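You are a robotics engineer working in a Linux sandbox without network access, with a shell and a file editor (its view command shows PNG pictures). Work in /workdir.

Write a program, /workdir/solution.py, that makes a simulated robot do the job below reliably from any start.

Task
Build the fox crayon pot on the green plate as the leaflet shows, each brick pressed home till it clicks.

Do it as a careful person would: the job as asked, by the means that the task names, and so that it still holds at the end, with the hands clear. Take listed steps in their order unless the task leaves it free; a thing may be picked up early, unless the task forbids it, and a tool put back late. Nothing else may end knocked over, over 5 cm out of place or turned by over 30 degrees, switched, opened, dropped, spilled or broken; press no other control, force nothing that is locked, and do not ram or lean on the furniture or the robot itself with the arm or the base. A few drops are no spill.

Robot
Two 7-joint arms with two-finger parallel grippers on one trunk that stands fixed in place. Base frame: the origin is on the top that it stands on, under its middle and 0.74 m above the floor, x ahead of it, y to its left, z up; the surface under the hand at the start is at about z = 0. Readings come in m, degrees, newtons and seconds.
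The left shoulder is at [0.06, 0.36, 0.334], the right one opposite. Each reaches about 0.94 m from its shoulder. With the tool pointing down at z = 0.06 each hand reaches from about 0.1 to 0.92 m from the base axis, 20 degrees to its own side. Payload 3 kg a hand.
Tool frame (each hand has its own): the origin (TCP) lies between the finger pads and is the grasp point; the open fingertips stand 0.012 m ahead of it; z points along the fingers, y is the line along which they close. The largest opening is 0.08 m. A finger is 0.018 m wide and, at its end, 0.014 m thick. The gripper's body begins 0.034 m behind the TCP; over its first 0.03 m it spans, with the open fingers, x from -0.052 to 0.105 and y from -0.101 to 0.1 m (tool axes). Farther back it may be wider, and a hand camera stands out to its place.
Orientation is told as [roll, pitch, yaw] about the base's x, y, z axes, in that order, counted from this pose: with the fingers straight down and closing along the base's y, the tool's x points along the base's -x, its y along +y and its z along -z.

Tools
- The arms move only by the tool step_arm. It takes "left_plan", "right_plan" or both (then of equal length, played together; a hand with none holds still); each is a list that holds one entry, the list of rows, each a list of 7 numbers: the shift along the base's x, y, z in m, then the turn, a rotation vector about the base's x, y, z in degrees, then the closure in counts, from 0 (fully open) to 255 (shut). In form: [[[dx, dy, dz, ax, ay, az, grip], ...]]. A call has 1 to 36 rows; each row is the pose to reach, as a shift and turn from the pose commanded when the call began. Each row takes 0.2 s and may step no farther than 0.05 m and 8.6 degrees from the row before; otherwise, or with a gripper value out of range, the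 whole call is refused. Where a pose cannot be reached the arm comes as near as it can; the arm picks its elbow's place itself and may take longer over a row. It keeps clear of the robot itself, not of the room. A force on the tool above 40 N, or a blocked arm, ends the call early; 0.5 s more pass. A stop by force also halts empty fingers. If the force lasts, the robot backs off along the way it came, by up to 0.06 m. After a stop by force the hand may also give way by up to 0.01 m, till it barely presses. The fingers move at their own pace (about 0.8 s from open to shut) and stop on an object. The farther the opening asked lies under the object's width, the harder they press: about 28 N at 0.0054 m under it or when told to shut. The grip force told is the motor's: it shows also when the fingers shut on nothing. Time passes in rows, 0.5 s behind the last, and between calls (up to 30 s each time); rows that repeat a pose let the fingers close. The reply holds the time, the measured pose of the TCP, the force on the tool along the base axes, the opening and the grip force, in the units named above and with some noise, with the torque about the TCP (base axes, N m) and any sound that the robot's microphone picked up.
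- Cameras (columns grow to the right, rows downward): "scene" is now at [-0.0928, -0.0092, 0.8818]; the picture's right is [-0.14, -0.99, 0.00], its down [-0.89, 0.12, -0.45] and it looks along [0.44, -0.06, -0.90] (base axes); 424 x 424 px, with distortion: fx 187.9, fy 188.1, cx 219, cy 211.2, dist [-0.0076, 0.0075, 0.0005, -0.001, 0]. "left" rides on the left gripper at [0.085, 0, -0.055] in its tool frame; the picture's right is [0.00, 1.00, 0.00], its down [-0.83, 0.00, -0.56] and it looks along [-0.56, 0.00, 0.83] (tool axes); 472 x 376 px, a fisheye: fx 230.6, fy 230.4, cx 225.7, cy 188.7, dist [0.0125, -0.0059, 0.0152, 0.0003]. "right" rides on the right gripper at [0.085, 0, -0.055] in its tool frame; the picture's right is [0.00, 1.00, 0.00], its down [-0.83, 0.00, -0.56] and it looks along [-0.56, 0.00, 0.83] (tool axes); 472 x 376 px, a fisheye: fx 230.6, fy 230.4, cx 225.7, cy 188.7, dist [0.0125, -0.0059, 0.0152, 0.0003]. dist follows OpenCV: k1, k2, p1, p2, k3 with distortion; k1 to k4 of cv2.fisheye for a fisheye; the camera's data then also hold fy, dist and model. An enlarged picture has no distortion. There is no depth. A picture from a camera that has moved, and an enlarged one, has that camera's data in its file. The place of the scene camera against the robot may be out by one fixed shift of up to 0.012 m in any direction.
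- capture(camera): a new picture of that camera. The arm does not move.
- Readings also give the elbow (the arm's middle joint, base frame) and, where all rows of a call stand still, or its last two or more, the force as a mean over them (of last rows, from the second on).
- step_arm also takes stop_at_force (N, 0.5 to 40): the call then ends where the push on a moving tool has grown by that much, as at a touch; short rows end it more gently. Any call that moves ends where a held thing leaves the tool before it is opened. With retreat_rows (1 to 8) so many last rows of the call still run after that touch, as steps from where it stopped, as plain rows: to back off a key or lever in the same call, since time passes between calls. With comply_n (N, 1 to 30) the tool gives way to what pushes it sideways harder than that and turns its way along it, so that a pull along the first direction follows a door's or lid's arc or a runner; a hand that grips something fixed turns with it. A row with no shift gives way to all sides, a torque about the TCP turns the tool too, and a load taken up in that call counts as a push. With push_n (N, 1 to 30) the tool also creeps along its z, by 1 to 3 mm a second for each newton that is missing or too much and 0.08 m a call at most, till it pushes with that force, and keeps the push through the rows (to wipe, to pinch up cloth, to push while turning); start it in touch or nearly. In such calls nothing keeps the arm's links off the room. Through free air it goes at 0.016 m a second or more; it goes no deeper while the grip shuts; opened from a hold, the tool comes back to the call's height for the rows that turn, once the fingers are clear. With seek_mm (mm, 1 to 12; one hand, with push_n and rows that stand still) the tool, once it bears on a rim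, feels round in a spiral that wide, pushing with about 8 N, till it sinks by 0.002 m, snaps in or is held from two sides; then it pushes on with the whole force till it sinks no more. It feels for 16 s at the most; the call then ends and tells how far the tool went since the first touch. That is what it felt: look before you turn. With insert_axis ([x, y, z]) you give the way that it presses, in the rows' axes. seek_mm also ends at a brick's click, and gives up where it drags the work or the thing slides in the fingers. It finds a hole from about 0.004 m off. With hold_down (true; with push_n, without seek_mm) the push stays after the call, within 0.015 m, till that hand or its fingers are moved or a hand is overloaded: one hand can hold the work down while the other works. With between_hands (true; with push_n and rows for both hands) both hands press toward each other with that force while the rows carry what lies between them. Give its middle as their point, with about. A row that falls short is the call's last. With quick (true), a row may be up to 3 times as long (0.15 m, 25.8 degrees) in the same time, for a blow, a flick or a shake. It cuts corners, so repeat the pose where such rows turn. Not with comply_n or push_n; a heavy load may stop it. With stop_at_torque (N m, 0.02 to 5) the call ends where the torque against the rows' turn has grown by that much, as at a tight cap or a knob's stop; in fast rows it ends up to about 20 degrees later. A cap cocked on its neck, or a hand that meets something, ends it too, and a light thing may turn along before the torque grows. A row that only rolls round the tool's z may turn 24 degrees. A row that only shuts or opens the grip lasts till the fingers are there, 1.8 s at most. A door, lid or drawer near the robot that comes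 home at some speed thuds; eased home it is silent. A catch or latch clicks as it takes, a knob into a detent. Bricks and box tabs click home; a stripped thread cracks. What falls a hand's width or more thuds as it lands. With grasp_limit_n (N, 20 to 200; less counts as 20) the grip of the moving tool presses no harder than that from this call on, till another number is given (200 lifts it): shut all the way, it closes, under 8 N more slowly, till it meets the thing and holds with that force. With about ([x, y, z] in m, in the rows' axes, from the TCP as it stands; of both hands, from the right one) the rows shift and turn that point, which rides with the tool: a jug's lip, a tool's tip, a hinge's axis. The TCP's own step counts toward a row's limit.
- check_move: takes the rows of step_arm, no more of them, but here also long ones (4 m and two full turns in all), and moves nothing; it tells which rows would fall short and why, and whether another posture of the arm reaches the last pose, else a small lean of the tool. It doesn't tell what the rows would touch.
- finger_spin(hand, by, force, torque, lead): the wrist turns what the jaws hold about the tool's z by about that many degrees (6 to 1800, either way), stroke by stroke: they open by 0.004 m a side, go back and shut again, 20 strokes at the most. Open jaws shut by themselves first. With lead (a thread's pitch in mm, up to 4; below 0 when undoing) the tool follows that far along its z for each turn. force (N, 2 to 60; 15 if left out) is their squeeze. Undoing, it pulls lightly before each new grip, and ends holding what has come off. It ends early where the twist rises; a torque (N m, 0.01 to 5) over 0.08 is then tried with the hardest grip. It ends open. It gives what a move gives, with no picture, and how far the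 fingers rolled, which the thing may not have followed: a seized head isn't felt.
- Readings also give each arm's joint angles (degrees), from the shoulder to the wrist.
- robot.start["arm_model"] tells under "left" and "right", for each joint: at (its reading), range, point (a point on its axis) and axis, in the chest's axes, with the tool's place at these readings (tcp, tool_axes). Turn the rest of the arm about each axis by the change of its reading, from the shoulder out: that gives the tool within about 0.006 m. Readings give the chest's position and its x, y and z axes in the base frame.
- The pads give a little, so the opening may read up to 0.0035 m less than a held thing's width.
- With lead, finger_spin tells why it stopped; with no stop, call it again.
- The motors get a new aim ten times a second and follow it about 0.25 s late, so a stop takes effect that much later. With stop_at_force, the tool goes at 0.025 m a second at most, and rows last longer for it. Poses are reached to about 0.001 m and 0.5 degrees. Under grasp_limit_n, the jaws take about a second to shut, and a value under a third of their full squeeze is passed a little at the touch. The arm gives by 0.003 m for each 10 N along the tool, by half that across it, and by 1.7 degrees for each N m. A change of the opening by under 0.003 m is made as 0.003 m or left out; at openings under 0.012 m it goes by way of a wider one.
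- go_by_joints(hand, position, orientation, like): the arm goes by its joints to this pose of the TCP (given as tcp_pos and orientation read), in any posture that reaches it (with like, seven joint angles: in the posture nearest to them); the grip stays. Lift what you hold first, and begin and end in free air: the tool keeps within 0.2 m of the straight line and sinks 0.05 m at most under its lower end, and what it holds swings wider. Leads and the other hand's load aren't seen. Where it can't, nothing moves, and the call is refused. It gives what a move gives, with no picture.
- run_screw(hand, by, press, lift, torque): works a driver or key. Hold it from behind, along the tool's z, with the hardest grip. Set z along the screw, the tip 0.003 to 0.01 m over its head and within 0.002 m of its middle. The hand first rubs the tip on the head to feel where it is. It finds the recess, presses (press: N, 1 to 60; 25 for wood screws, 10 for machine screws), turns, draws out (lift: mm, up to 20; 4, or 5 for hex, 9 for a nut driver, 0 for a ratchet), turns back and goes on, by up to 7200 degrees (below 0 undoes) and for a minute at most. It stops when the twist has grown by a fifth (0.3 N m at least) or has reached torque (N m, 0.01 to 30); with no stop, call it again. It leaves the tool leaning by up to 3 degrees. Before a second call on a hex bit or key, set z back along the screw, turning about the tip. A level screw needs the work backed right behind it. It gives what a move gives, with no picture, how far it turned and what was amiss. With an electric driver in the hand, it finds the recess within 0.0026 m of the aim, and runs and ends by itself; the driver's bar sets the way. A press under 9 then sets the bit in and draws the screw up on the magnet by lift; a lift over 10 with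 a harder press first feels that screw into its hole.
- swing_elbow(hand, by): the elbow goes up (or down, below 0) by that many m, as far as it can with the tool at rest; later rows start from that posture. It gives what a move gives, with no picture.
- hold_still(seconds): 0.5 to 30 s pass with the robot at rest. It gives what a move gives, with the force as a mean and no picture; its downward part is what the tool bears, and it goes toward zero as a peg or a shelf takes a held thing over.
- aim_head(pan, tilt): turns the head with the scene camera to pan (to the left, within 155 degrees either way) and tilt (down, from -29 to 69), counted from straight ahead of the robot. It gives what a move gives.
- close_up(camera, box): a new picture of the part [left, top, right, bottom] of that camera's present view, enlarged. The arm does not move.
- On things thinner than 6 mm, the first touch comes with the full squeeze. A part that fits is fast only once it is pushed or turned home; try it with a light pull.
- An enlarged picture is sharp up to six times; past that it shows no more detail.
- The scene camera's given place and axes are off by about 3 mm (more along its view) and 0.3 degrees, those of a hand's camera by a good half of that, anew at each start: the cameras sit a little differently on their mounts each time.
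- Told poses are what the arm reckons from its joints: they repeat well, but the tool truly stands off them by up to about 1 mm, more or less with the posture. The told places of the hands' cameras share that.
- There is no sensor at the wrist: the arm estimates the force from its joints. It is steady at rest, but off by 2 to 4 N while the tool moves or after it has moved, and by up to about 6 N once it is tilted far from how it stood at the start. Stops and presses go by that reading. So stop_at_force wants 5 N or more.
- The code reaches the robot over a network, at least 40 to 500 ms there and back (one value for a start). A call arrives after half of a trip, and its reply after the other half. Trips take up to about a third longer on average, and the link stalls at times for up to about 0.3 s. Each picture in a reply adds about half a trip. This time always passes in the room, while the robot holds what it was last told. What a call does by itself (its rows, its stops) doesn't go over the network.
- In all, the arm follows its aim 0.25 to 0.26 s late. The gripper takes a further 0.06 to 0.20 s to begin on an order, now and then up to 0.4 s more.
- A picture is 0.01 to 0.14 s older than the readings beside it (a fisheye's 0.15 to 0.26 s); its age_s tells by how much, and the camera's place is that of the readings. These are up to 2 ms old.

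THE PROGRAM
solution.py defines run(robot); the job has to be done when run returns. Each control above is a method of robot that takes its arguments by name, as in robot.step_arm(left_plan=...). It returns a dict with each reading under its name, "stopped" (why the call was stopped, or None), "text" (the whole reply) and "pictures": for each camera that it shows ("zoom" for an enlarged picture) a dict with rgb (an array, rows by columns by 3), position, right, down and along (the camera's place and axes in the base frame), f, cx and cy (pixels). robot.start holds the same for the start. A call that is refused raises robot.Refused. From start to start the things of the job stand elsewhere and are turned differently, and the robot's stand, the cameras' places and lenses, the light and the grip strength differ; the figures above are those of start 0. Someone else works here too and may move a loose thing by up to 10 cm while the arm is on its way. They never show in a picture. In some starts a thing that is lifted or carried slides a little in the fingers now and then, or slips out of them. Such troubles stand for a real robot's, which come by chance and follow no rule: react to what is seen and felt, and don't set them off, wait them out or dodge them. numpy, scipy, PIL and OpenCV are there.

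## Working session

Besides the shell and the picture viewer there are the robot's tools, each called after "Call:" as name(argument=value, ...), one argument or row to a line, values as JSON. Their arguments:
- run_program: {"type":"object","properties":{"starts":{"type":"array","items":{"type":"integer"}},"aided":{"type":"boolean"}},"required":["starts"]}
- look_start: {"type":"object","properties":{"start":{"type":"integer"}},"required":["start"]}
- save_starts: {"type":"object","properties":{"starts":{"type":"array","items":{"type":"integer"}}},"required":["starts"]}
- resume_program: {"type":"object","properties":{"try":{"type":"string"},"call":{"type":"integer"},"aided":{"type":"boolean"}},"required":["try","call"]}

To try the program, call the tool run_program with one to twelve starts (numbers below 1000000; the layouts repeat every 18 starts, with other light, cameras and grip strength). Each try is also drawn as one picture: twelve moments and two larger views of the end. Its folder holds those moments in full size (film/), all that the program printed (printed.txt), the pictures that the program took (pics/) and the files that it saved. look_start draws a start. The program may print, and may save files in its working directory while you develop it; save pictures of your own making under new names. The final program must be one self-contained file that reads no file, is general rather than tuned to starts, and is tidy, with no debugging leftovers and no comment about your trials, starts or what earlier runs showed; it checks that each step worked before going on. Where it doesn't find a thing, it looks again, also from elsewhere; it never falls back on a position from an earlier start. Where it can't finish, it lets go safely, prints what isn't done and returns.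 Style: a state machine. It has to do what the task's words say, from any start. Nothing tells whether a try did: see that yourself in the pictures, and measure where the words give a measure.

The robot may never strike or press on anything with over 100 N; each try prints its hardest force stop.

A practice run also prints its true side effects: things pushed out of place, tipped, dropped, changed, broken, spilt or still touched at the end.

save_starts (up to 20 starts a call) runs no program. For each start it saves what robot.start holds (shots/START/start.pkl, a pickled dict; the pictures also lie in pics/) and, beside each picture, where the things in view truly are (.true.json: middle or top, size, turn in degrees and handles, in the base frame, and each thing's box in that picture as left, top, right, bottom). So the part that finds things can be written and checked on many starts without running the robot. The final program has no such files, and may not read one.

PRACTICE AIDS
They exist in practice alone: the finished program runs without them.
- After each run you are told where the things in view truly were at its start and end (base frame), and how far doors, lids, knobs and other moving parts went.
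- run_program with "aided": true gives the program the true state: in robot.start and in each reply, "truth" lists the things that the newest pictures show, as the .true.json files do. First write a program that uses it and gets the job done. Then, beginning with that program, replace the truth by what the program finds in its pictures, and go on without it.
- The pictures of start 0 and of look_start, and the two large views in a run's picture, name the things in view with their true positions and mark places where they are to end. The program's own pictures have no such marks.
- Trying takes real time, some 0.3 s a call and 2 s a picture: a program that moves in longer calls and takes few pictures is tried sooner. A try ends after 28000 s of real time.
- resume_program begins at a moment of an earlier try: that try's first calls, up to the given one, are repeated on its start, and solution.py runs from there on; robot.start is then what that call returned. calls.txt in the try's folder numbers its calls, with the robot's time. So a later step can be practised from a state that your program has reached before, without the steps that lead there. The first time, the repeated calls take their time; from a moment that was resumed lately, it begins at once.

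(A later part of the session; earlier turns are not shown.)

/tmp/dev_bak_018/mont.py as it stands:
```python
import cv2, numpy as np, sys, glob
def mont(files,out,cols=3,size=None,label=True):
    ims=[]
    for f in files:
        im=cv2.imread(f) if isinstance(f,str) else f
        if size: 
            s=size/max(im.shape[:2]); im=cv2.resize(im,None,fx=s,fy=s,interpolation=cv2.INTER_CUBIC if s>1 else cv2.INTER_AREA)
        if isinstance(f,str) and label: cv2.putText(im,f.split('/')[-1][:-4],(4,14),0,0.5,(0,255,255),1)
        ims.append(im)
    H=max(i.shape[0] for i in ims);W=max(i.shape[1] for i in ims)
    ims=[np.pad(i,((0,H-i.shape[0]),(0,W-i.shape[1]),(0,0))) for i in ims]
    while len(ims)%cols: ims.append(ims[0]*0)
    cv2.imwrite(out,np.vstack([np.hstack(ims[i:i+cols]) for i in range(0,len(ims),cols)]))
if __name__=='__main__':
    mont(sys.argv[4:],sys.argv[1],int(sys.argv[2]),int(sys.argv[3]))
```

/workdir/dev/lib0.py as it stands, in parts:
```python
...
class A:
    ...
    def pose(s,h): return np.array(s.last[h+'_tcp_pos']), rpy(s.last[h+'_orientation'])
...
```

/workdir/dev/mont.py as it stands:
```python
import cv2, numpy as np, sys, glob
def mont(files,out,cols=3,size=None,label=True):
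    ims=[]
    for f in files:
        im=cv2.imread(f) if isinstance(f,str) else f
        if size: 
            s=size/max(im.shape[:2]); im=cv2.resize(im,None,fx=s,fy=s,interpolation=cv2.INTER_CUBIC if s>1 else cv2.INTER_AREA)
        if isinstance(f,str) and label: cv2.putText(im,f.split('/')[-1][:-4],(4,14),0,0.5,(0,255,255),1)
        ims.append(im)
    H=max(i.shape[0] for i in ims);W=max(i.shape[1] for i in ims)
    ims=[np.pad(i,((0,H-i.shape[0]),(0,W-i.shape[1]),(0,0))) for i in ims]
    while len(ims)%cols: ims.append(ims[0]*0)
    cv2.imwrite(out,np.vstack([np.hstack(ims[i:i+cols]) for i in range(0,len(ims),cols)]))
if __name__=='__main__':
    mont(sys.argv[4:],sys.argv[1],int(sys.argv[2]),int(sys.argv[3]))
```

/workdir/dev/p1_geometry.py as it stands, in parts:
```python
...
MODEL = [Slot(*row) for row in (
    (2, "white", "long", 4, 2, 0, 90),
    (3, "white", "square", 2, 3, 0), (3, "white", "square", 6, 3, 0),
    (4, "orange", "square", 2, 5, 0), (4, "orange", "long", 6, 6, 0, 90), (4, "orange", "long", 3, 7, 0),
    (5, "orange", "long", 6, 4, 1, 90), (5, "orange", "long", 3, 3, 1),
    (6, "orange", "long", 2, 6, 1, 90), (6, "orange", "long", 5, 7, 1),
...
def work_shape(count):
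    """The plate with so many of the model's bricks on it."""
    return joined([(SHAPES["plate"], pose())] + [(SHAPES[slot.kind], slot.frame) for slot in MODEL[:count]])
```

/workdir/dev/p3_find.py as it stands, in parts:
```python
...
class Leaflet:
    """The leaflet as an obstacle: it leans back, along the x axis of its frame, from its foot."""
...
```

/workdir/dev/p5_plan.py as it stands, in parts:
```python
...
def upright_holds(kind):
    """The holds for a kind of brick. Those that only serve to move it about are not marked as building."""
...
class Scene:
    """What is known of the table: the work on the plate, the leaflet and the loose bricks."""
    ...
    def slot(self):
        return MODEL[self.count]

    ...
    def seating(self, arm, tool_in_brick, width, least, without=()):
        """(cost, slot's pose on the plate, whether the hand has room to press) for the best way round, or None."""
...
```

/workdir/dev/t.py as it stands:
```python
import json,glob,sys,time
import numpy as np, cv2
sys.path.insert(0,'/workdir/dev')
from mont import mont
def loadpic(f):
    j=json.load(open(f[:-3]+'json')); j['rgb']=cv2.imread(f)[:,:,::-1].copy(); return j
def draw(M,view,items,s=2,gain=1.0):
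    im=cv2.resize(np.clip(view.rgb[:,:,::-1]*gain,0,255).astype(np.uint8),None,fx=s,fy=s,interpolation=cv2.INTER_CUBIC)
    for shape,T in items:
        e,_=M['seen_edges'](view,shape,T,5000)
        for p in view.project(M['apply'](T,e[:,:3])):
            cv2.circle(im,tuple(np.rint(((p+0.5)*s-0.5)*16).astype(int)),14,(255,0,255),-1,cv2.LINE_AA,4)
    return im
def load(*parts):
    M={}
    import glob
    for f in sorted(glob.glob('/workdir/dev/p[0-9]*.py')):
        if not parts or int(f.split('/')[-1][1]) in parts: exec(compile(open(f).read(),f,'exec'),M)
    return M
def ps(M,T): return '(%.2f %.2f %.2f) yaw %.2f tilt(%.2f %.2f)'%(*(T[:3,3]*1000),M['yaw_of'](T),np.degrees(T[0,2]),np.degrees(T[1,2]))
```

```bash
cd /workdir/dev; sed -n 280,355p p6_job.py
```

```text
            if scene.leaflet:
                log("leaflet", ps(scene.leaflet.frame), scene.leaflet.half_width); save("leaflet", view, [], scene.leaflet.skin[:120])  #DBG
                return self.calibrate
        raise Trouble("the leaflet was not found")

    def calibrate(self):
        """Seen from different sides the plate must stay put and lie on the table: that tells how each camera sits."""
        scene = self.scene
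        for arm in self.arms:
            self.use(arm)
            rates, places = [], []
            for yaw in (0, -150 * arm.sign):
                tool = tool_pose((*scene.work[:2, 3], 0.11), yaw) @ pose((-0.02, 0, 0))
                self.go_high(tool)
                view = arm.look_at(scene.work[:3, 3], 0.085)
                frame, score = locate_work(view, scene.shape, scene.work, 0.007, (-2, 0, 2), 0.85)
                log("calibrate", arm.side, ps(frame), score)  #DBG
                if score < 0.6:
                    self.attempt("looking at the plate", 4)
                    return self.find_plate_and_leaflet
                rates.append(np.c_[arm.pose[:3, :3], np.eye(3)[:, :2]])
                places.append(frame[:3, 3])
            solution = np.linalg.lstsq(np.vstack(rates), np.concatenate(places), rcond=None)[0]
            if np.abs(solution[:3]).max() < 0.006:
                arm.mount_error += solution[:3]
                scene.work = pose((*solution[3:], 0), yaw_of(frame))
            log("mount", np.round(solution * 1000, 2))  #DBG
        return self.survey

    def survey(self):
        """Goes over the whole table for the loose bricks, from a little elsewhere each time."""
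        scene = self.scene
        again = self.attempt("finding the brick", 3)
        suspects = []
        for side, (lean, rows) in product((-0.14, -0.42, 0.14, 0.42), ((35, [0.08]), (20, [0.2, 0.33, 0.46]))):
            y = scene.middle_y + side + (0, 0.07, -0.07)[again]
            self.use(self.arms[int(side < 0)])
            self.go_high(tool_pose((0.36, y, 0.3 - 0.03 * again), 0, lean))
            for x, shift in product(rows, (-0.07, 0.07)):
                centre = np.array([x, y + shift, BRICK_H])
                view = self.arm.look_at(centre, 0.118)
                self.note_bricks(view, centre, 0.078)
                if again and scene.lacks(scene.slot.colour, scene.slot.kind):
                    suspects += self.suspects(view, scene.slot.colour, scene.slot.kind, anyhow=False)
        log("survey", sorted(Counter(b.colour + b.kind for b in scene.bricks).items()))  #DBG
        for b in scene.bricks: log("   ", b.colour, b.kind, ps(b.frame), "%.2f" % b.score, np.round(b.shares, 2).tolist())  #DBG
        if suspects and scene.lacks(scene.slot.colour, scene.slot.kind):
            self.lost = max((brick for brick, _ in suspects), key=lambda brick: brick.score)
            return self.seek
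        return self.choose

    # ---- states: fetching a brick

    def choose(self):
        """Picks the brick to fetch: one that can go straight on, else one to regrip elsewhere, else one in the way."""
        scene = self.scene
        if scene.count == len(MODEL):
            return self.finish
        astray = [brick for brick in scene.bricks if scene.over_plate(brick.middle, 0.02)]
        wanted = astray or [brick for brick in scene.bricks if scene.suits(brick)]
        if not wanted:
            return self.survey
        places = np.array([brick.middle for brick in wanted])
        in_the_way = [brick for brick in scene.bricks if brick not in wanted
                      and np.linalg.norm(places - brick.middle, axis=1).min() < 0.11]

        def surcharge(arm, brick):
            from_wanted = np.linalg.norm(places - brick.middle, axis=1).min()
            return 0.5 * (arm is not self.arm) + 0.5 * (brick not in self.fresh) + 40 * from_wanted

        for bricks, builds in ((list(filter(scene.suits, wanted)), True), (wanted, False), (in_the_way, False)):
            plans = scene.plans(self.arms, bricks, builds, surcharge)
            for plan in islice((plan for plan in plans if not any(map(plan.is_like, self.barred))), 50):
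                self.plan = plan
                if plan.brick not in self.fresh:
                    return self.inspect
```

```bash
cd /workdir/dev; cat p1_geometry.py; cat p4_arm.py
```

```text
"""Builds the fox crayon pot of the leaflet on the green plate.

The hand cameras find the plate, the leaflet and the bricks by fitting their edges. A state machine (Job) then takes
the bricks in the leaflet's order: it looks, grips, aims over the studs, presses till the click and checks the seat.
"""
import re
from collections import Counter
from contextlib import suppress
from functools import cache, cached_property
from itertools import chain, islice, product

import cv2
import numpy as np
from scipy.spatial.transform import Rotation

# ---------------------------------------------------------------- geometry

PITCH = 0.016
BRICK_H = 0.0192
PLATE_H = 0.0064
STUD_H = 0.0042
STUD_R = 0.00463
BORE_R = 0.00287
WALL = 0.0028
TUBE_RADII = (0.0051, 0.0067)
PLAY = 0.00015
SLOPE_LIP = 0.007
MAT_H = 0.006
UP = np.array([0.0, 0.0, 1.0])


def pose(position=(0, 0, 0), yaw=0.0, turn=None):
    """A 4 x 4 pose from a place and either a yaw (degrees) or a rotation matrix."""
    out = np.eye(4)
    out[:3, :3] = rotation([0, 0, yaw]) if turn is None else turn
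    out[:3, 3] = position
    return out


def rotation(vector):
    return Rotation.from_rotvec(np.asarray(vector, float), degrees=True).as_matrix()


def turn_between(start, end):
    """The rotation vector (degrees, base axes) that takes one pose to another."""
    return Rotation.from_matrix(end[:3, :3] @ start[:3, :3].T).as_rotvec(degrees=True)


def moved(frame, shift=(0, 0, 0), turn=(0, 0, 0)):
    """The pose shifted along, and turned on the spot about, the base's axes."""
    return pose(frame[:3, 3] + shift, turn=rotation(turn) @ frame[:3, :3])


def raised(frame, height):
    """The pose lifted to this height, unless it is higher already."""
    return moved(frame, max(0.0, height - frame[2, 3]) * UP)


def apply(frame, points):
    return np.asarray(points, float) @ frame[:3, :3].T + frame[:3, 3]


def yaw_of(frame):
    return np.degrees(np.arctan2(frame[1, 0], frame[0, 0]))


def tilt_of(frame):
    return np.degrees(np.arccos(np.clip(frame[2, 2], -1, 1)))


def wrap(angle, period=360.0):
    return (angle + period / 2) % period - period / 2


def unit(vectors):
    return vectors / (np.linalg.norm(vectors, axis=-1, keepdims=True) + 1e-12)


def box_planes(low, high):
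    """Half-spaces n . p <= d of a box, as rows [n, d]."""
    return np.vstack([np.c_[np.eye(3), high], np.c_[-np.eye(3), -np.asarray(low, float)]])


def moved_planes(frame, planes):
    normals = planes[:, :3] @ frame[:3, :3].T
    return np.c_[normals, planes[:, 3] + normals @ frame[:3, 3]]


def inside_solids(points, solids):
    inside = np.zeros(len(points), bool)
    for planes in solids:
        inside |= (points @ planes[:, :3].T < planes[:, 3]).all(1)
    return inside


def behind_solids(points, eye, solids):
    """Which points have a convex solid between them and the eye."""
    hidden = np.zeros(len(points), bool)
    rays = unit(eye - points)
    for planes in solids:
        room = planes[:, 3] - 0.00015 - points @ planes[:, :3].T
        rate = rays @ planes[:, :3].T + 1e-12
        reach = room / rate
        enter = np.where(rate < 0, reach, 0).max(1)
        leave = np.where(rate > 0, reach, np.linalg.norm(eye - points, axis=1)[:, None]).min(1)
        hidden |= np.maximum(enter, 0) < leave
    return hidden


def behind_studs(points, eye, studs):
    """Which points have a stud between them and the eye."""
    if len(studs) == 0:
        return np.zeros(len(points), bool)
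    rays = unit(eye - points)
    ends = [(studs[:, 2] + height - points[:, 2:]) / (rays[:, 2:] + 1e-9) for height in (0, STUD_H - 0.0002)]
    low, high = np.maximum(np.minimum(*ends), 0), np.maximum(*ends)
    dx, dy = studs[:, 0] - points[:, :1], studs[:, 1] - points[:, 1:2]
    flat = (rays[:, :2] ** 2).sum(1, keepdims=True) + 1e-9
    nearest = np.clip((dx * rays[:, :1] + dy * rays[:, 1:2]) / flat, low, high)
    miss = np.hypot(dx - nearest * rays[:, :1], dy - nearest * rays[:, 1:2])
    return ((high > low) & (miss < STUD_R - 0.0002)).any(1)


def line_samples(start, end, spacing=0.0016):
    start, end = np.asarray(start, float), np.asarray(end, float)
    count = max(2, int(np.linalg.norm(end - start) / spacing))
    points = start + (np.arange(count)[:, None] + 0.5) / count * (end - start)
    return np.c_[points, np.tile(unit(end - start), (count, 1))]


def circle_samples(centre, radius, count):
    angles = (np.arange(count) + 0.5) * 2 * np.pi / count
    cos, sin, zero = np.cos(angles), np.sin(angles), np.zeros(count)
    return np.c_[centre + radius * np.c_[cos, sin, zero], -sin, cos, zero]


class Shape:
    """Edges (rows of place and direction), convex solids and studs of a rigid thing."""

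    def __init__(self, edges, solids, studs, half, drums=(), underside=()):
        self.body_edges = edges
        self.solids = solids
        self.studs = np.asarray(studs, float).reshape(-1, 3)
        self.drums = list(drums)
        self.half = np.asarray(half)
        rings = [circle_samples(stud + [0, 0, height], radius, count) for stud in self.studs
                 for height, radius, count in ((STUD_H, STUD_R, 12), (STUD_H, BORE_R, 10), (0, STUD_R, 8))]
        self.edges = np.vstack([edges, *rings])
        self.underside = list(underside)

    @cached_property
    def skin(self):
        """Points on the edges and on the faces that look up."""
        line = np.arange(-0.062, 0.063, 0.004)
        grid = np.stack(np.meshgrid(line, line, [0.0]), -1).reshape(-1, 3)
        points = [self.edges[:, :3]]
        for planes in self.solids:
            roofs = planes[planes[:, 2] > 0.1]
            tops = grid + ((roofs[:, 3] - grid @ roofs[:, :3].T) / roofs[:, 2]).min(1, keepdims=True) * UP
            points.append(tops[(tops @ planes[:, :3].T < planes[:, 3] + 1e-6).all(1)])
        return np.vstack(points)

    def lowest(self, frame):
        return apply(frame, self.edges[:, :3])[:, 2].min()

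    def solids_at(self, frame):
        return [moved_planes(frame, planes) for planes in self.solids]

    def outline(self, frame, eye, screens=()):
        """The edges that an eye sees of the shape in this pose, in the shape's own axes, and which are details."""
        inverse = np.linalg.inv(frame)
        eye = apply(inverse, eye)
        edges = [self.edges] + (self.underside if unit(eye)[2] < -0.3 else [])
        details = range(len(self.body_edges), sum(map(len, edges)))
        for foot in self.drums:
            sight = eye[:2] - foot[:2]
            if np.linalg.norm(sight) > 2 * PITCH:
                side = np.arccos((PITCH - PLAY) / np.linalg.norm(sight))
                for angle in np.arctan2(sight[1], sight[0]) + np.array([-side, side]):
                    start = foot + (PITCH - PLAY) * np.array([np.cos(angle), np.sin(angle), 0])
                    edges.append(line_samples(start, start + BRICK_H * UP))
        edges = np.vstack(edges)
        solids = self.solids + [moved_planes(inverse, planes) for planes in screens]
        shown = np.flatnonzero(~behind_solids(edges[:, :3], eye, solids))
        shown = shown[~behind_studs(edges[shown, :3], eye, self.studs)]
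        return edges[shown], (shown >= details.start) & (shown < details.stop)


def stud_grid(columns, rows, height):
    return [((i - (columns - 1) / 2) * PITCH, (j - (rows - 1) / 2) * PITCH, height)
            for i in range(columns) for j in range(rows)]


def prism(profile, half_width):
    """Edges and half-spaces of an anticlockwise x-z profile drawn out along y."""
    edges, planes = [], [[0, 1, 0, half_width], [0, -1, 0, half_width]]
    for (x0, z0), (x1, z1) in zip(profile, profile[1:] + profile[:1]):
        edges.append(line_samples((x0, -half_width, z0), (x0, half_width, z0)))
        edges += [line_samples((x0, y, z0), (x1, y, z1)) for y in (-half_width, half_width)]
        normal = unit(np.array([z1 - z0, 0, x0 - x1]))
        planes.append([*normal, normal @ (x0, 0, z0)])
    return np.vstack(edges), [np.array(planes)]


def hollow(x, y):
    """The edges that the underside of a box-shaped brick shows: its walls and its tubes."""
    corners = np.array([(-1, -1, 0), (1, -1, 0), (1, 1, 0), (-1, 1, 0)]) * (x - WALL, y - WALL, 0)
    tubes = np.array(stud_grid(round(2 * x / PITCH) - 1, 1, 0))
    return ([line_samples(corners[i - 1], corners[i], 0.003) for i in range(4)]
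            + [circle_samples(centre, radius, 18) for centre, radius in product(tubes, TUBE_RADII)])


def block_shape(columns, rows, height):
    x, y = columns * PITCH / 2 - PLAY, rows * PITCH / 2 - PLAY
    return Shape(*prism([(-x, 0), (x, 0), (x, height), (-x, height)], y),
                 stud_grid(columns, rows, height), (x, y), underside=hollow(x, y))


def slope_shape():
    """The studs stand on the -x half and the roof falls toward +x."""
    x = PITCH - PLAY
    profile = [(-x, 0), (x, 0), (x, SLOPE_LIP), (0, BRICK_H), (-x, BRICK_H)]
    return Shape(*prism(profile, x), stud_grid(2, 2, BRICK_H)[:2], (x, x), underside=hollow(x, x))


def round_shape():
    radius = PITCH - PLAY
    edges = np.vstack([circle_samples(height * UP, radius, 60) for height in (0, BRICK_H)])
    walls = circle_samples(np.zeros(3), 1.0, 30)[:, :3]
    planes = np.vstack([np.c_[walls, np.full(30, radius)], [[0, 0, 1, BRICK_H], [0, 0, -1, 0]]])
    return Shape(edges, [planes], stud_grid(2, 2, BRICK_H), (radius, radius), [np.zeros(3)],
                 [circle_samples(np.zeros(3), 0.8 * PITCH, 50)])


def joined(parts):
    """One shape from (shape, pose) pairs, without the studs that other parts cover."""
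    edges = [np.c_[apply(frame, shape.body_edges[:, :3]), shape.body_edges[:, 3:] @ frame[:3, :3].T]
             for shape, frame in parts]
    solids = [planes for shape, frame in parts for planes in shape.solids_at(frame)]
    studs = np.vstack([apply(frame, shape.studs) for shape, frame in parts])
    covered = inside_solids(studs + 0.002 * UP, solids)
    drums = [apply(frame, foot) for shape, frame in parts for foot in shape.drums]
    return Shape(np.vstack(edges), solids, studs[~covered], parts[0][0].half, drums)


SHAPES = {"long": block_shape(4, 2, BRICK_H), "square": block_shape(2, 2, BRICK_H),
          "round": round_shape(), "slope": slope_shape(), "plate": block_shape(8, 8, PLATE_H)}

SYMMETRY = {"long": (0, 180), "square": (0, 90, 180, 270), "round": (0, 90, 180, 270), "slope": (0,)}


# ---------------------------------------------------------------- the model that the leaflet shows

class Slot:
    """A brick's place on the plate: u studs from the left edge and v from the nose's edge."""

    def __init__(self, step, colour, kind, u, v, layer, yaw=0):
        self.colour, self.kind = colour, kind
        self.name = f"step {step}: {colour} {kind} brick at studs ({u}, {v})"
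        self.frame = pose(((u - 4) * PITCH, (v - 4) * PITCH, PLATE_H + layer * BRICK_H), yaw)


MODEL = [Slot(*row) for row in (
    (2, "white", "long", 4, 2, 0, 90),
    (3, "white", "square", 2, 3, 0), (3, "white", "square", 6, 3, 0),
    (4, "orange", "square", 2, 5, 0), (4, "orange", "long", 6, 6, 0, 90), (4, "orange", "long", 3, 7, 0),
    (5, "orange", "long", 6, 4, 1, 90), (5, "orange", "long", 3, 3, 1),
    (6, "orange", "long", 2, 6, 1, 90), (6, "orange", "long", 5, 7, 1),
    (7, "black", "round", 4, 1, 1),
    (8, "orange", "long", 6, 6, 2, 90), (8, "orange", "long", 3, 7, 2), (8, "orange", "square", 2, 5, 2),
    (9, "orange", "square", 4, 3, 2),
    (10, "blue", "round", 2, 3, 2), (10, "blue", "round", 6, 3, 2),
    (11, "brown", "slope", 2, 3, 3), (11, "brown", "slope", 6, 3, 3, 180),
    (12, "white", "round", 4, 7, 3))]


@cache
def work_shape(count):
    """The plate with so many of the model's bricks on it."""
    return joined([(SHAPES["plate"], pose())] + [(SHAPES[slot.kind], slot.frame) for slot in MODEL[:count]])



# ---------------------------------------------------------------- the arms

TOOL_DOWN = np.diag([-1.0, 1.0, -1.0])
FINGERTIP = 0.012
FULL_OPENING = 0.08
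FINGER_PARTS = [(0.0, 0.014, 0.009, -0.007, FINGERTIP), (0.006, 0.021, 0.010, -0.017, -0.007),
                (0.008, 0.027, 0.011, -0.034, -0.017)]
HAND_BODY = [([-0.026, -0.104, -0.06], [0.026, 0.104, -0.032]), ([-0.036, -0.107, -0.13], [0.036, 0.107, -0.06]),
             ([-0.045, -0.019, -0.085], [-0.025, 0.019, -0.036]), ([-0.055, -0.019, -0.085], [-0.025, 0.019, -0.046])]
HAND_CAMERA = ([0.063, -0.017, -0.09], [0.107, 0.017, -0.043])


def corners_of(boxes):
    return np.array([corner for box in boxes for corner in product(*zip(*box))])


HAND_CORNERS = corners_of(HAND_BODY + [HAND_CAMERA])


def tool_pose(position, yaw, pitch=0.0):
    return pose(position, turn=rotation([0, 0, yaw]) @ rotation([0, pitch, 0]) @ TOOL_DOWN)


def tool_yaw(frame):
    return np.degrees(np.arctan2(-frame[0, 1], frame[1, 1]))


def finger_boxes(closed, opened):
    """The room that the fingers sweep between two openings, as (low, high) boxes in the tool's axes."""
    boxes = []
    for inner, outer, half, back, front in FINGER_PARTS:
        boxes.append(([-half, closed / 2 + inner, back], [half, opened / 2 + outer, front]))
        boxes.append(([-half, -opened / 2 - outer, back], [half, -closed / 2 - inner, front]))
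    return boxes


class Arm:
    """One arm with its hand camera. Both arms keep the newest readings in one shared dict."""

    def __init__(self, robot, side, readings):
        self.robot, self.side, self.readings = robot, side, readings
        self.sign = 1 if side == "left" else -1
        self.shoulder = np.array(robot.start["chest position"]) + robot.start["arm_model"][side]["point"][0]
        self.lens = robot.start["pictures"][side]
        axes = np.array([self.lens["right"], self.lens["down"], self.lens["along"]])
        self.camera = np.linalg.inv(self.pose) @ pose(self.lens["position"], turn=axes.T)
        self.mount_error = np.zeros(3)
        self.aim = self.pose
        self.grip = 0
        self.snaps = []

    def reading(self, name):
        return self.readings[f"{self.side}_{name}"]

    @property
    def pose(self):
        turn = Rotation.from_euler("xyz", self.reading("orientation"), degrees=True).as_matrix()
        return pose(self.reading("tcp_pos"), turn=turn @ TOOL_DOWN)

    @property
    def opening(self):
        return self.reading("gripper_width")

    def bearing(self, place):
        """The level distance and the direction (degrees) of a place from the shoulder."""
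        x, y = place[:2] - self.shoulder[:2]
        return np.hypot(x, y), np.degrees(np.arctan2(y, x))

    def winding(self, tool):
        """How far (degrees) the wrist is wound from the middle of its range."""
        return wrap(tool_yaw(tool) - self.bearing(tool[:3, 3])[1] + self.sign * 45)

    def spin(self, start, end):
        """The turn about the vertical from one pose to the other, the way that the wrist can go."""
        return self.winding(end) - self.winding(start) + self.bearing(end[:3, 3])[1] - self.bearing(start[:3, 3])[1]

    def wrist(self, tool):
        """About where the forearm ends."""
        axis = tool[:3, 2]
        flange = tool[:3, 3] - 0.207 * axis
        outward = (flange - self.shoulder) * [1, 1, 0]
        return flange - 0.088 * unit(outward - (outward @ axis) * axis)

    def stretch(self, tool):
        return np.linalg.norm(self.wrist(tool) - self.shoulder)

    def unfolded(self, tool, least=0.24):
        """The pose shifted away from the shoulder till the elbow is clear of its limit."""
        outward = unit((tool[:3, 3] - self.shoulder) * [1, 1, 0])
        while self.stretch(tool) < least:
            tool = moved(tool, 0.005 * outward)
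        return tool

    def gap_to_other(self, tool):
        """The level way from the other arm's base to this arm's wrist."""
        return (apply(tool, (0, 0, -0.25)) - self.shoulder * [1, -1, 1]) * [1, 1, 0]

    def clear_of_other(self, tool):
        """The pose shifted till the wrist can pass the other arm's shoulder."""
        gap = self.gap_to_other(tool)
        return moved(tool, max(0.0, 0.27 - np.linalg.norm(gap)) * unit(gap))

    def path(self, start, targets, pace, turn_pace=6.9):
        """Poses through the targets, no more than a pace apart."""
        poses = []
        for end in targets:
            spin = self.spin(start, end)
            lean = turn_between(start, moved(end, turn=(0, 0, -spin)))
            shift = end[:3, 3] - start[:3, 3]
            least = min(self.stretch(start), self.stretch(end), 0.24) - 0.01
            angle = np.hypot(spin, np.linalg.norm(lean))
            count = int(np.ceil(max(np.linalg.norm(shift) / pace, angle / turn_pace) - 0.01))
            poses += [self.unfolded(moved(moved(start, shift * part, lean * part), turn=(0, 0, spin * part)), least)
                      for part in np.linspace(0, 1, count + 1)[1:]]
            start = end
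        return poses

    def rows(self, poses):
        return [(each - self.aim)[:3, 3].tolist() + turn_between(self.aim, each).tolist() + [self.grip]
                for each in poses]

    def note(self, reply, aim):
        """Takes in the reply to a move toward an aim; False if it was stopped."""
        self.readings.update(reply)
        self.snaps += re.findall("click|pop", str(reply.get("heard")))
        self.aim = self.pose if reply["stopped"] else aim
        st(self, reply)  #DBG
        return not reply["stopped"]

    def step(self, poses, **options):
        """Plays a row for each pose, or more where it is too far for one; False if that was stopped."""
        queue = []
        for start, end in zip([self.aim] + poses, poses):
            shift, turn = end[:3, 3] - start[:3, 3], turn_between(start, end)
            count = 1 + int(max(np.linalg.norm(shift) / 0.048, np.linalg.norm(turn) / 7.05))
            queue += [moved(start, shift * part, turn * part) for part in np.linspace(0, 1, count + 1)[1:]]
        while queue:
            turns = [np.linalg.norm(turn_between(self.aim, each)) for each in queue[:36]]
            count = next((index for index, turn in enumerate(turns) if turn > 118), 36)
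            batch, queue = queue[:count], queue[count:]
            if not self.note(self.robot.step_arm(**{f"{self.side}_plan": [self.rows(batch)]}, **options), batch[-1]):
                return False
        return True

    def arrived(self):
        miss, skew = self.pose[:3, 3] - self.aim[:3, 3], turn_between(self.aim, self.pose)
        there = np.linalg.norm(miss) < 0.003 and np.linalg.norm(skew) < 2
        self.aim = moved(self.aim, 0.3 * miss, 0.3 * skew) if there else self.pose
        return there

    def move(self, *targets, pace=0.04, **options):
        """Goes through the poses in free air and settles; False if it was stopped or fell short."""
        return self.step(self.path(self.aim, targets, pace) + [targets[-1]] * 2, **options) and self.arrived()

    def move_by_joints(self, tool):
        """Goes to the pose in the posture that has the elbow in line with shoulder and hand; False if it cannot."""
        like = np.array(self.reading("joint angles"))
        like[::2] = -self.sign * self.bearing(tool[:3, 3])[1], 0, 0, self.sign * self.winding(tool) - 45
        angles = Rotation.from_matrix(tool[:3, :3] @ TOOL_DOWN).as_euler("xyz", degrees=True)
        before = self.reading("joint angles"), self.readings["clock"]  #DBG
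        try:
            reply = self.robot.go_by_joints(hand=self.side, position=tool[:3, 3].tolist(),
                                            orientation=angles.tolist(), like=like.tolist())
        except self.robot.Refused:
            log("   joints REFUSED", self.side, before)  #DBG
            return False
        log("   joints", self.side, before[0], "->", reply[f"{self.side}_joint angles"], "%.1fs" % (reply["clock"] - before[1]))  #DBG
        return self.note(reply, tool) and self.arrived()

    def straighten(self):
        """Takes out the twist that the upper arm gathers from move to move; the hand must be in free air."""
        twisted = np.abs(self.reading("joint angles"))[[2, 4]].max() > 15
        return not twisted or self.move_by_joints(self.aim) or not self.readings["stopped"]

    def reaches(self, *targets):
        """Whether the arm could go through the poses; the rows' turns are counted on past half a turn."""
        poses = self.path(self.aim, targets, 0.15, 45)[:36] or [self.aim]
        spins = np.cumsum([self.spin(*pair) for pair in zip([self.aim] + poses, poses)])
        rows = self.rows(poses)
        for row, spin in zip(rows, spins):
            turn = np.array(row[3:6])
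            if abs(turn[2] - spin) > 180:
                row[3:6] = map(float, turn - 360 * unit(turn))
        text = self.robot.check_move(**{f"{self.side}_plan": [rows]})["text"]
        if "fall short" in text: log("   check", self.side, ps(targets[-1]), len(rows), text[:400])  #DBG
        return "fall short" not in text

    def aim_fingers(self, opening):
        """Sets the opening that the next rows ask for."""
        self.grip = int(round(255 * np.clip(1 - opening / FULL_OPENING, 0, 1)))

    def set_fingers(self, opening):
        self.aim_fingers(opening)
        self.step([self.aim])

    def solids(self):
        """The parts of the hand that stand in its camera's way."""
        boxes = finger_boxes(self.opening, self.opening) + HAND_BODY[:1]
        return [moved_planes(self.pose, box_planes(*box)) for box in boxes]

    def look_at(self, centre, radius):
        """An enlarged picture of a ball of room, as far as the camera sees it."""
        camera = self.pose @ self.camera
        sight = unit(centre - camera[:3, 3])
        across = unit(np.cross(camera[:3, 1], sight))
        rim = centre + radius * np.array([across, -across, np.cross(sight, across), np.cross(across, sight)])
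        seen = apply(np.linalg.inv(camera), rim)
        angles = np.arctan2(np.hypot(seen[:, 0], seen[:, 1]), seen[:, 2])
        pixels = [self.lens["cx"], self.lens["cy"]] + self.lens["f"] * angles[:, None] * unit(seen[:, :2])
        height, width = np.shape(self.lens["rgb"])[:2]
        low = np.clip(pixels.min(0), (30, 0), (width - 70, height - 70))
        high = np.clip(pixels.max(0), low + 40, (width - 30, height - 30))
        picture = self.robot.close_up(camera=self.side, box=[int(value) for value in (*low, *high)])["pictures"]["zoom"]
        view = View(picture, self.solids())
        view.eye -= self.pose[:3, :3] @ self.mount_error
        return view
```

```bash
cd /workdir/dev; grep -n "class Leaflet" -A95 p3_find.py; cat b9.py; cat b13.py
```

```text
307:class Leaflet:
308-    """The leaflet as an obstacle: it leans back, along the x axis of its frame, from its foot."""
309-
310-    LEAN = np.tan(np.radians(29))
311-
312-    def __init__(self, frame, half_width):
313-        self.frame, self.half_width = frame, half_width
314-        y, z = np.meshgrid(np.linspace(-half_width, half_width, 60), np.arange(0, 0.2, 0.006))
315-        self.skin = apply(frame, np.c_[z.ravel() * self.LEAN, y.ravel(), z.ravel()])
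316-
317-    def covers(self, points):
318-        local = apply(np.linalg.inv(self.frame), points)
319-        return (local[..., 0] > 0) & (np.abs(local[..., 1]) < self.half_width + 0.1)
320-
321-    def backed_off(self, tool):
322-        """The tool's pose drawn back till the hand can turn freely."""
323-        x, y, z = apply(np.linalg.inv(self.frame), tool[:3, 3])
324-        excess = x + 0.12 - (z + 0.034) * self.LEAN if abs(y) < self.half_width + 0.12 else 0.0
325-        return moved(tool, -max(excess, 0.0) * self.frame[:3, 0])
326-
327-
328-def find_leaflet(view, plate):
329-    """The leaflet, from the line behind the plate where the table gives way to white paper, or None."""
330-    along = np.arange(-0.4, 0.4, 0.004)
331-    depths = np.arange(0.06, 0.4, 0.002)
332-    best = None
333-    for yaw in range(-16, 17):
334-        frame = pose(plate[:3, 3] * [1, 1, 0], yaw)
335-        pixels = view.project(apply(frame, np.stack(np.meshgrid(depths, along, [0.0]), -1)[:, :, 0])).astype(np.float32)
336-        blue = cv2.blur(cv2.remap(view.tone[..., 2], pixels[..., 0], pixels[..., 1], cv2.INTER_LINEAR), (3, 3))
337-        covered = view.inside(pixels, 4)
338-        rise = (blue[:, 4:] - blue[:, :-4]) * (covered[:, 4:] & covered[:, :-4])
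339-        scores = np.percentile(rise[np.abs(along) < 0.15], 30, axis=0)
340-        if best is None or scores.max() > best[0]:
341-            best = scores.max(), frame, depths[scores.argmax() + 2], rise[:, scores.argmax()]
342-    score, frame, depth, rise = best
343-    if score < 0.15:
344-        return None
345-    paper = along[cv2.medianBlur(rise.astype(np.float32)[:, None], 5)[:, 0] > 0.4 * score]
346-    runs = np.split(paper, np.flatnonzero(np.diff(paper) > 0.06) + 1)
347-    run = max(runs, key=len)
348-    return Leaflet(frame @ pose((depth - 0.003, (run[0] + run[-1]) / 2, 0)), (run[-1] - run[0]) / 2 + 0.02)
from t import *
import pickle,re
from collections import Counter
M=load(1,2,3,4,5); M['log']=lambda *a:None; M['ps']=lambda T: ps(M,T); M['st']=lambda *a:None
globals().update({k:v for k,v in M.items() if k not in('ps','log')})
class R: pass
robot=R(); robot.start=pickle.load(open(sorted(glob.glob('/workdir/shots/*/start.pkl'))[0],'rb'))
arms=[Arm(robot,s,dict(robot.start)) for s in ('left','right')]
def scene_of(f):
    d=pickle.load(open(f,'rb')); s=Scene(); s.work=d['work']; s.count=d['count']; s.bricks=[Brick(*b) for b in d['bricks']]; s.leaflet=Leaflet(*d['leaflet']); s.middle_y=d['middle']; return s,d
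def frame_of(x,y,z,yaw,tx,ty,sign=1):
    zx,zy=np.sin(np.radians([tx,ty])); Z=np.array([zx,zy,sign*np.sqrt(max(0,1-zx*zx-zy*zy))])
    h=np.array([np.cos(np.radians(yaw)),np.sin(np.radians(yaw)),0]); n=np.cross(UP,h); X=unit(np.cross(n,Z)); X*=np.sign(X@h)
    return pose(np.array([x,y,z])/1000,turn=np.c_[X,np.cross(Z,X),Z])
def why(s,b):
    c=Counter(); pts=s.obstacles(b.middle,[b])
    for a in arms:
        for h in holds(b):
            T=b.frame@h.tool
            r='strain' if strain(a,T)==np.inf else 'wrist' if not s.wrist_is_clear(a,T) else 'head' if headroom(T,h.width+.006,min(b.shape.lowest(b.frame),.008))<0 else 'room' if not s.pick_opening(b,h,pts) else 'ok'
            c[a.side,r]+=1
    return dict(c)
if __name__=='__main__':
  for f,kind,fr in (('024_start21/387_confirm.pkl','round',(222.9,265.4,14,-63.4,64.0,25.9)),('024_start5/374_confirm.pkl','square',(371.0,-59.4,48.6,-154.1,36.1,-4.8))):
    s,d=scene_of('/workdir/runs/'+f); b=Brick(kind,frame_of(*fr),0.8,[np.eye(5)[0]]); s.bricks.append(b)
    t=time.time(); print(why(s,b),time.time()-t)
from b9 import *
seed=int(sys.argv[1]); 
def layout(rng):
    s=Scene(); y=rng.uniform(-0.19,0.19); s.work=pose((rng.uniform(0.27,0.41),y,0),rng.uniform(-135,-45)); s.middle_y=y
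    s.leaflet=Leaflet(pose((rng.uniform(0.515,0.54),y+rng.uniform(-.02,.02),0),rng.uniform(-5,5)),0.232)
    for slot in sorted(MODEL,key=lambda q:q.kind!='long'):
        while True:
            p=np.array([rng.uniform(0.2,0.475),y+rng.choice([-1,1])*rng.uniform(0.15,0.42),0.005])
            if rng.random()<0.05: p[0]=rng.uniform(0.1,0.2)
            sh=np.zeros(5); sh[COLOURS.index(slot.colour)]=1
            b=Brick(slot.kind,pose(p,rng.uniform(0,360)),0.9,[sh]); E=apply(b.frame,b.shape.body_edges[::3,:3])[:,:2]
            if min(a.bearing(p)[0] for a in arms)>0.148 and all(np.linalg.norm(E[:,None]-apply(o.frame,o.shape.body_edges[::3,:3])[:,:2],axis=2).min()>0.008 and np.linalg.norm(o.middle-b.middle)>0.045 for o in s.bricks): break
        assert b.colour==slot.colour
        s.bricks.append(b)
    return s
def choose(s,arm):
    wanted=[b for b in s.bricks if s.suits(b)]; places=np.array([b.middle for b in wanted])
    way=[b for b in s.bricks if b not in wanted and np.linalg.norm(places-b.middle,axis=1).min()<0.11]
    sur=lambda a,b:0.5*(a is not arm)+40*np.linalg.norm(places-b.middle,axis=1).min()
    for bricks,builds in ((wanted,True),(wanted,False),(way,False)):
        for pl in s.plans(arms,bricks,builds,sur): return pl
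for it in range(seed,seed+int(sys.argv[2])):
    rng=np.random.default_rng(it); s=layout(rng); arm=arms[0]; moves=[]; t=time.time(); res='ok'
    while s.count<20 and res=='ok':
        pl=choose(s,arm)
        if pl is None: res='NO PLAN %s at %s'%(s.slot.name,[np.round(b.middle[:2],3).tolist() for b in s.bricks if s.suits(b)]); print([(round(yaw_of(b.frame)),why(s,b),sorted(round(1000*np.linalg.norm(o.middle-b.middle)) for o in s.bricks)[1:3]) for b in s.bricks if s.suits(b)]); break
        arm=pl.arm; b=pl.brick; arm.aim=pl.tool; s.bricks.remove(b); s.flat_spots.append(np.r_[b.frame[:2,3],MAT_H])
        if pl.builds:
            if s.seating(arm,pl.hold.tool,pl.hold.width,0.0003) is None: moves.append('seat%d'%s.count); pl.builds=False
            else: s.count+=1; continue
        moves.append('%d%s'%(s.count,'' if s.suits(b) else 'w'))
        spots=list(islice(s.free_spots(arm,b,pl.hold.tool,pl.hold.width),60)); held=np.linalg.inv(pl.hold.tool)
        spot=next(chain((q for q in spots if s.suits(b) and s.can_build_from(arms,b,q@held)),spots),None)
        if spot is None: res='NO SPOT %s'%s.slot.name; break
        F=spot@held; b.frame=pose((*F[:2,3],0.005),yaw_of(F)); s.bricks.append(b)
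        if sum(m.rstrip('w')==str(s.count) for m in moves)>6: res='LOOP '+s.slot.name
    print(it,res,ps(M,s.work)[:32],' '.join(moves),'%.0fs'%(time.time()-t),flush=True)
```

```bash
cd /workdir/dev; export OMP_NUM_THREADS=1; cat t.py; cat > b16.py <<'EOF'
from b9 import *
import itertools
base=list(MODEL)
def setorder(order):
    MODEL[:]=[base[i] for i in order]; work_shape.cache_clear()
def best(s):
    out=[]
    for a in arms:
        for h in upright_holds(s.slot.kind):
            if h.builds:
                w=s.seating(a,h.tool,h.width,0.0013)
                if w: out.append(w[0]+h.cost)
    return (min(out),len(out)) if out else (99,0)
orders={'cur':list(range(20)),'alt':[0,1,2,3,5,4,6,7,9,8,10,12,11,13,14,15,16,17,18,19]}
for name,o in orders.items():
    setorder(o)
    for yaw,d in ((-102,0.112),(-102,0.095),(-78,0.095),(-90,0.085),(-120,0.11),(-60,0.11),(-134,0.115),(-46,0.115),(-90,0.2)):
        s=Scene(); s.work=pose((0.36,-0.027,0),yaw); s.middle_y=0; s.leaflet=Leaflet(pose((0.36+d,0.02,0),1),0.232)
        row=[]
        for c in range(20):
            s.count=c; row.append('%2.0f/%-2d'%best(s))
        print(name,yaw,d,' '.join(row),flush=True)
EOF
time python3 b16.py
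```

```text
import json,glob,sys,time
import numpy as np, cv2
sys.path.insert(0,'/workdir/dev')
from mont import mont
def loadpic(f):
    j=json.load(open(f[:-3]+'json')); j['rgb']=cv2.imread(f)[:,:,::-1].copy(); return j
def draw(M,view,items,s=2,gain=1.0):
    im=cv2.resize(np.clip(view.rgb[:,:,::-1]*gain,0,255).astype(np.uint8),None,fx=s,fy=s,interpolation=cv2.INTER_CUBIC)
    for shape,T in items:
        e,_=M['seen_edges'](view,shape,T,5000)
        for p in view.project(M['apply'](T,e[:,:3])):
            cv2.circle(im,tuple(np.rint(((p+0.5)*s-0.5)*16).astype(int)),14,(255,0,255),-1,cv2.LINE_AA,4)
    return im
def load(*parts):
    M={}
    import glob
    for f in sorted(glob.glob('/workdir/dev/p[0-9]*.py')):
        if not parts or int(f.split('/')[-1][1]) in parts: exec(compile(open(f).read(),f,'exec'),M)
    return M
def ps(M,T): return '(%.2f %.2f %.2f) yaw %.2f tilt(%.2f %.2f)'%(*(T[:3,3]*1000),M['yaw_of'](T),np.degrees(T[0,2]),np.degrees(T[1,2]))
cur -102 0.112  0/96  0/48  0/48  0/64  0/52 99/0   0/96  0/52  0/52  1/16  0/72  0/96  0/52  0/72  0/72  7/12  7/16  1/12  1/12  0/168
cur -102 0.095  0/96  0/48  0/48  0/56  0/52 99/0   0/96  0/52  0/52 99/0   0/72  0/96  3/4   0/72  0/72  7/12  7/16  1/12  1/12  0/168
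cur -78 0.095  0/96  0/48  0/48  0/64  0/48 99/0   0/96  0/52  0/52 99/0   0/72  0/96  2/28  0/72  0/72  7/16  7/8   1/12  1/12  0/168
cur -90 0.085  0/96  0/48  0/48  0/56  0/48 99/0   0/96  0/52  0/52 99/0   0/72  0/96 99/0   0/72  0/72  7/16  7/12  1/12  1/12  0/168
cur -120 0.11  0/96  0/60  0/48  0/64  0/56  3/4   0/96  0/56  0/52  1/16  0/72  0/96  0/44  0/72  0/72  6/8   7/16  1/18  1/12  0/168
cur -60 0.11  0/96  0/60  0/60  0/72  0/48  1/12  0/96  0/56  0/60  1/16  0/72  0/96  0/52  0/72  0/72  7/16  6/8   1/18  1/18  0/168
cur -134 0.115  0/96  0/72  0/60  0/72  0/60  1/32  0/96  0/60  0/52  1/32  0/72  0/96  0/60  0/72  0/72  6/8   7/16  1/24  1/18  0/168
cur -46 0.115  0/96  0/72  0/72  0/72  0/44  1/32  0/96  0/60  0/60  1/32  0/68  0/96  0/60  0/72  0/72  7/16  6/8   1/23  1/24  0/168
cur -90 0.2  0/96  0/48  0/48  0/72  0/60  1/16  0/96  0/52  0/60  1/16  0/72  0/96  0/52  0/72  0/72  7/16  7/12  1/12  1/12  0/168
alt -102 0.112  0/96  0/48  0/48  0/64  2/32  1/32  0/96  0/52  1/52  1/32  0/72  0/96  1/72  0/72  0/72  7/12  7/16  1/12  1/12  0/168
alt -102 0.095  0/96  0/48  0/48  0/56  2/28  1/24  0/96  0/52  2/28  1/24  0/72  2/44  1/72  0/72  0/72  7/12  7/16  1/12  1/12  0/168
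alt -78 0.095  0/96  0/48  0/48  0/64  2/28  1/24  0/96  0/52  2/28  1/28  0/72  2/68  1/68  0/72  0/72  7/16  7/8   1/12  1/12  0/168
alt -90 0.085  0/96  0/48  0/48  0/56  2/20  2/20  0/96  0/52  2/28  2/24  0/72  2/36  2/68  0/72  0/72  7/16  7/12  1/12  1/12  0/168
alt -120 0.11  0/96  0/60  0/48  0/64  2/36  1/32  0/96  0/56  1/56  1/32  0/72  0/88  1/72  0/72  0/72  6/8   7/16  1/18  1/12  0/168
alt -60 0.11  0/96  0/60  0/60  0/72  1/44  1/24  0/96  0/56  1/56  1/32  0/72  0/96  1/72  0/72  0/72  7/16  6/8   1/18  1/18  0/168
alt -134 0.115  0/96  0/72  0/60  0/72  1/76  1/32  0/96  0/60  1/84  1/32  0/72  0/96  1/78  0/72  0/72  6/8   7/16  1/24  1/18  0/168
alt -46 0.115  0/96  0/72  0/72  0/72  1/84  1/32  0/96  0/60  1/84  1/32  0/68  0/96  1/84  0/72  0/72  7/16  6/8   1/23  1/24  0/168
alt -90 0.2  0/96  0/48  0/48  0/72  1/60  2/32  0/96  0/52  1/60  2/32  0/72  0/96  2/72  0/72  0/72  7/16  7/12  1/12  1/12  0/168
real	1m57.764s
user	1m55.538s
sys	0m2.083s
```

Call:
look_start(
  start=28,
)

```text
clock: 0.0
left_tcp_pos: [0.5808, 0.0895, 0.2926]
left_orientation: [0.0, 0.0, 0.0]
left_force: [0.0, 0.0, 0.0]
left_torque: [0.0, 0.0, 0.0]
left_gripper_width: 0.0801
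left_finger_force: 0.2
left_joint angles: [21.4, 8.9, 6.3, 113.3, -1.1, 57.9, 28.3]
left_elbow: [0.177, 0.304, 0.634]
right_tcp_pos: [0.4545, -0.3439, 0.3267]
right_orientation: [0.0, 0.0, 0.0]
right_force: [0.0, 0.0, 0.0]
right_torque: [0.0, 0.0, 0.0]
right_gripper_width: 0.0801
right_finger_force: 0.0
right_joint angles: [1.2, -26.5, 1.1, 146.5, 0.6, 60.1, 1.9]
right_elbow: [-0.007, -0.36, 0.654]
chest position: [0.0001, -0.0, 0.334]
chest axes: [[1.0, 0.0004, 0.0], [-0.0004, 1.0, 0.0], [0.0, 0.0, 1.0]]
pictures: runs/039_start28/pics/000_scene.png, runs/039_start28/pics/000_right.png, runs/039_start28/pics/000_left.png
```

View /workdir/runs/039_start28/pics/000_scene.png

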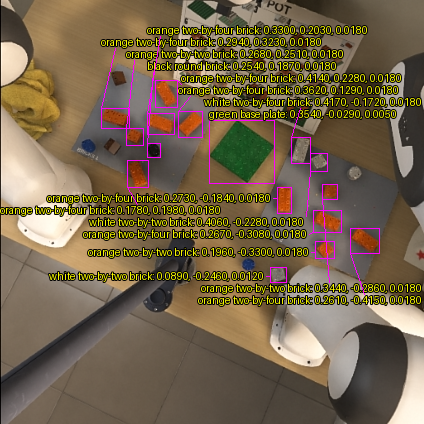

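```bash
cd /workdir; ls runs/038_start28 | head -30; ls runs | head -50; ls shots/10 shots/10/pics; python3 -c "
import json
d=json.load(open('shots/10/pics/000_scene.true.json'))
print(json.dumps(d)[:2500])"; ls *.png *.jpg dev/*.png dev/*.jpg 2>/dev/null
```

```text
001_work.jpg
002_leaflet.jpg
003_i00.jpg
004_g00.jpg
005_m00.jpg
006_m00.jpg
007_m00.jpg
008_m00.jpg
009_i01.jpg
010_g01.jpg
011_m01.jpg
012_m01.jpg
013_m01.jpg
014_m01.jpg
015_i02.jpg
016_g02.jpg
017_i02.jpg
018_g02.jpg
019_i02.jpg
020_g02.jpg
021_i02.jpg
022_g02.jpg
023_m02.jpg
024_m02.jpg
025_m02.jpg
026_m02.jpg
027_i03.jpg
028_g03.jpg
029_m03.jpg
030_m03.jpg
002_start1
003_start4
004_start4
005_start0
005_start1
005_start2
005_start3
005_start4
005_start5
005_start6
005_start7
006_start4
007_start4
008_start4
009_start4
010_start4
011_start4
012_start4
013_start4
014_start4
015_start4
016_start4
017_start0
017_start1
017_start2
017_start4
018_start19
018_start20
018_start3
018_start5
018_start6
018_start7
019_start0
019_start19
019_start3
019_start5
019_start6
019_start7
020_start19
021_start2
022_start2
023_start2
023_start21
023_start5
024_start2
024_start21
024_start5
025_start1
025_start18
025_start7
shots/10:
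pics
start.pkl

shots/10/pics:
000_left.json
000_left.png
000_left.true.json
000_right.json
000_right.png
000_right.true.json
000_scene.json
000_scene.png
000_scene.true.json
{"time_s": 0.0, "things": [{"name": "green base plate", "centre": [0.354, -0.029, 0.005], "size": [0.128, 0.128, 0.011], "yaw": -12.0, "tilt": 0, "foot_top_z": [0.0, 0.011], "box": [171, 219, 236, 280]}, {"name": "white two-by-four brick", "centre": [0.417, -0.172, 0.018], "size": [0.064, 0.032, 0.023], "yaw": 8.0, "tilt": 0, "foot_top_z": [0.006, 0.029], "box": [230, 188, 255, 216]}, {"name": "white two-by-two brick", "centre": [0.406, -0.228, 0.018], "size": [0.032, 0.032, 0.023], "yaw": -128.0, "tilt": 0, "foot_top_z": [0.006, 0.029], "box": [257, 188, 271, 205]}, {"name": "white two-by-two brick", "centre": [0.089, -0.246, 0.012], "size": [0.032, 0.032, 0.023], "yaw": 127.0, "tilt": 0, "foot_top_z": [0.0, 0.023], "box": [333, 291, 353, 311]}, {"name": "orange two-by-two brick", "centre": [0.344, -0.286, 0.018], "size": [0.032, 0.032, 0.023], "yaw": 105.0, "tilt": 0, "foot_top_z": [0.006, 0.029], "box": [288, 196, 307, 215]}, {"name": "orange two-by-four brick", "centre": [0.273, -0.184, 0.018], "size": [0.064, 0.032, 0.023], "yaw": -160.0, "tilt": 0, "foot_top_z": [0.006, 0.029], "box": [262, 232, 292, 260]}, {"name": "orange two-by-four brick", "centre": [0.362, 0.129, 0.018], "size": [0.064, 0.032, 0.023], "yaw": -19.0, "tilt": 0, "foot_top_z": [0.006, 0.029], "box": [132, 258, 149, 289]}, {"name": "orange two-by-four brick", "centre": [0.261, -0.415, 0.018], "size": [0.064, 0.032, 0.023], "yaw": -101.0, "tilt": 0, "foot_top_z": [0.006, 0.029], "box": [344, 200, 375, 220]}, {"name": "orange two-by-four brick", "centre": [0.178, 0.198, 0.018], "size": [0.064, 0.032, 0.023], "yaw": 46.0, "tilt":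 0, "foot_top_z": [0.006, 0.029], "box": [128, 348, 163, 373]}, {"name": "orange two-by-four brick", "centre": [0.414, 0.228, 0.018], "size": [0.064, 0.032, 0.023], "yaw": 53.0, "tilt": 0, "foot_top_z": [0.006, 0.029], "box": [76, 264, 108, 283]}, {"name": "orange two-by-four brick", "centre": [0.267, -0.308, 0.018], "size": [0.064, 0.032, 0.023], "yaw": -90.0, "tilt": 0, "foot_top_z": [0.006, 0.029], "box": [307, 214, 337, 239]}, {"name": "black round brick", "centre": [0.254, 0.187, 0.018], "size": [0.032, 0.032, 0.023], "yaw": 4.0, "tilt": 0, "foot_top_z": [0.006, 0.029], "box": [128, 317, 144, 335]}, {"name": "orange two-by-two brick", "centre": [0.268, 0.251, 0.018], "size": [0.032, 0.032, 0.023], "yaw": -91.0, "tilt": 0, "foot_top_z": [0.006, 0.029], "box": [95, 324, 116, 346]}, {"name": "orange two-by-four brick", "centre": [0.294, 0.323, 0.018], "size": 
```

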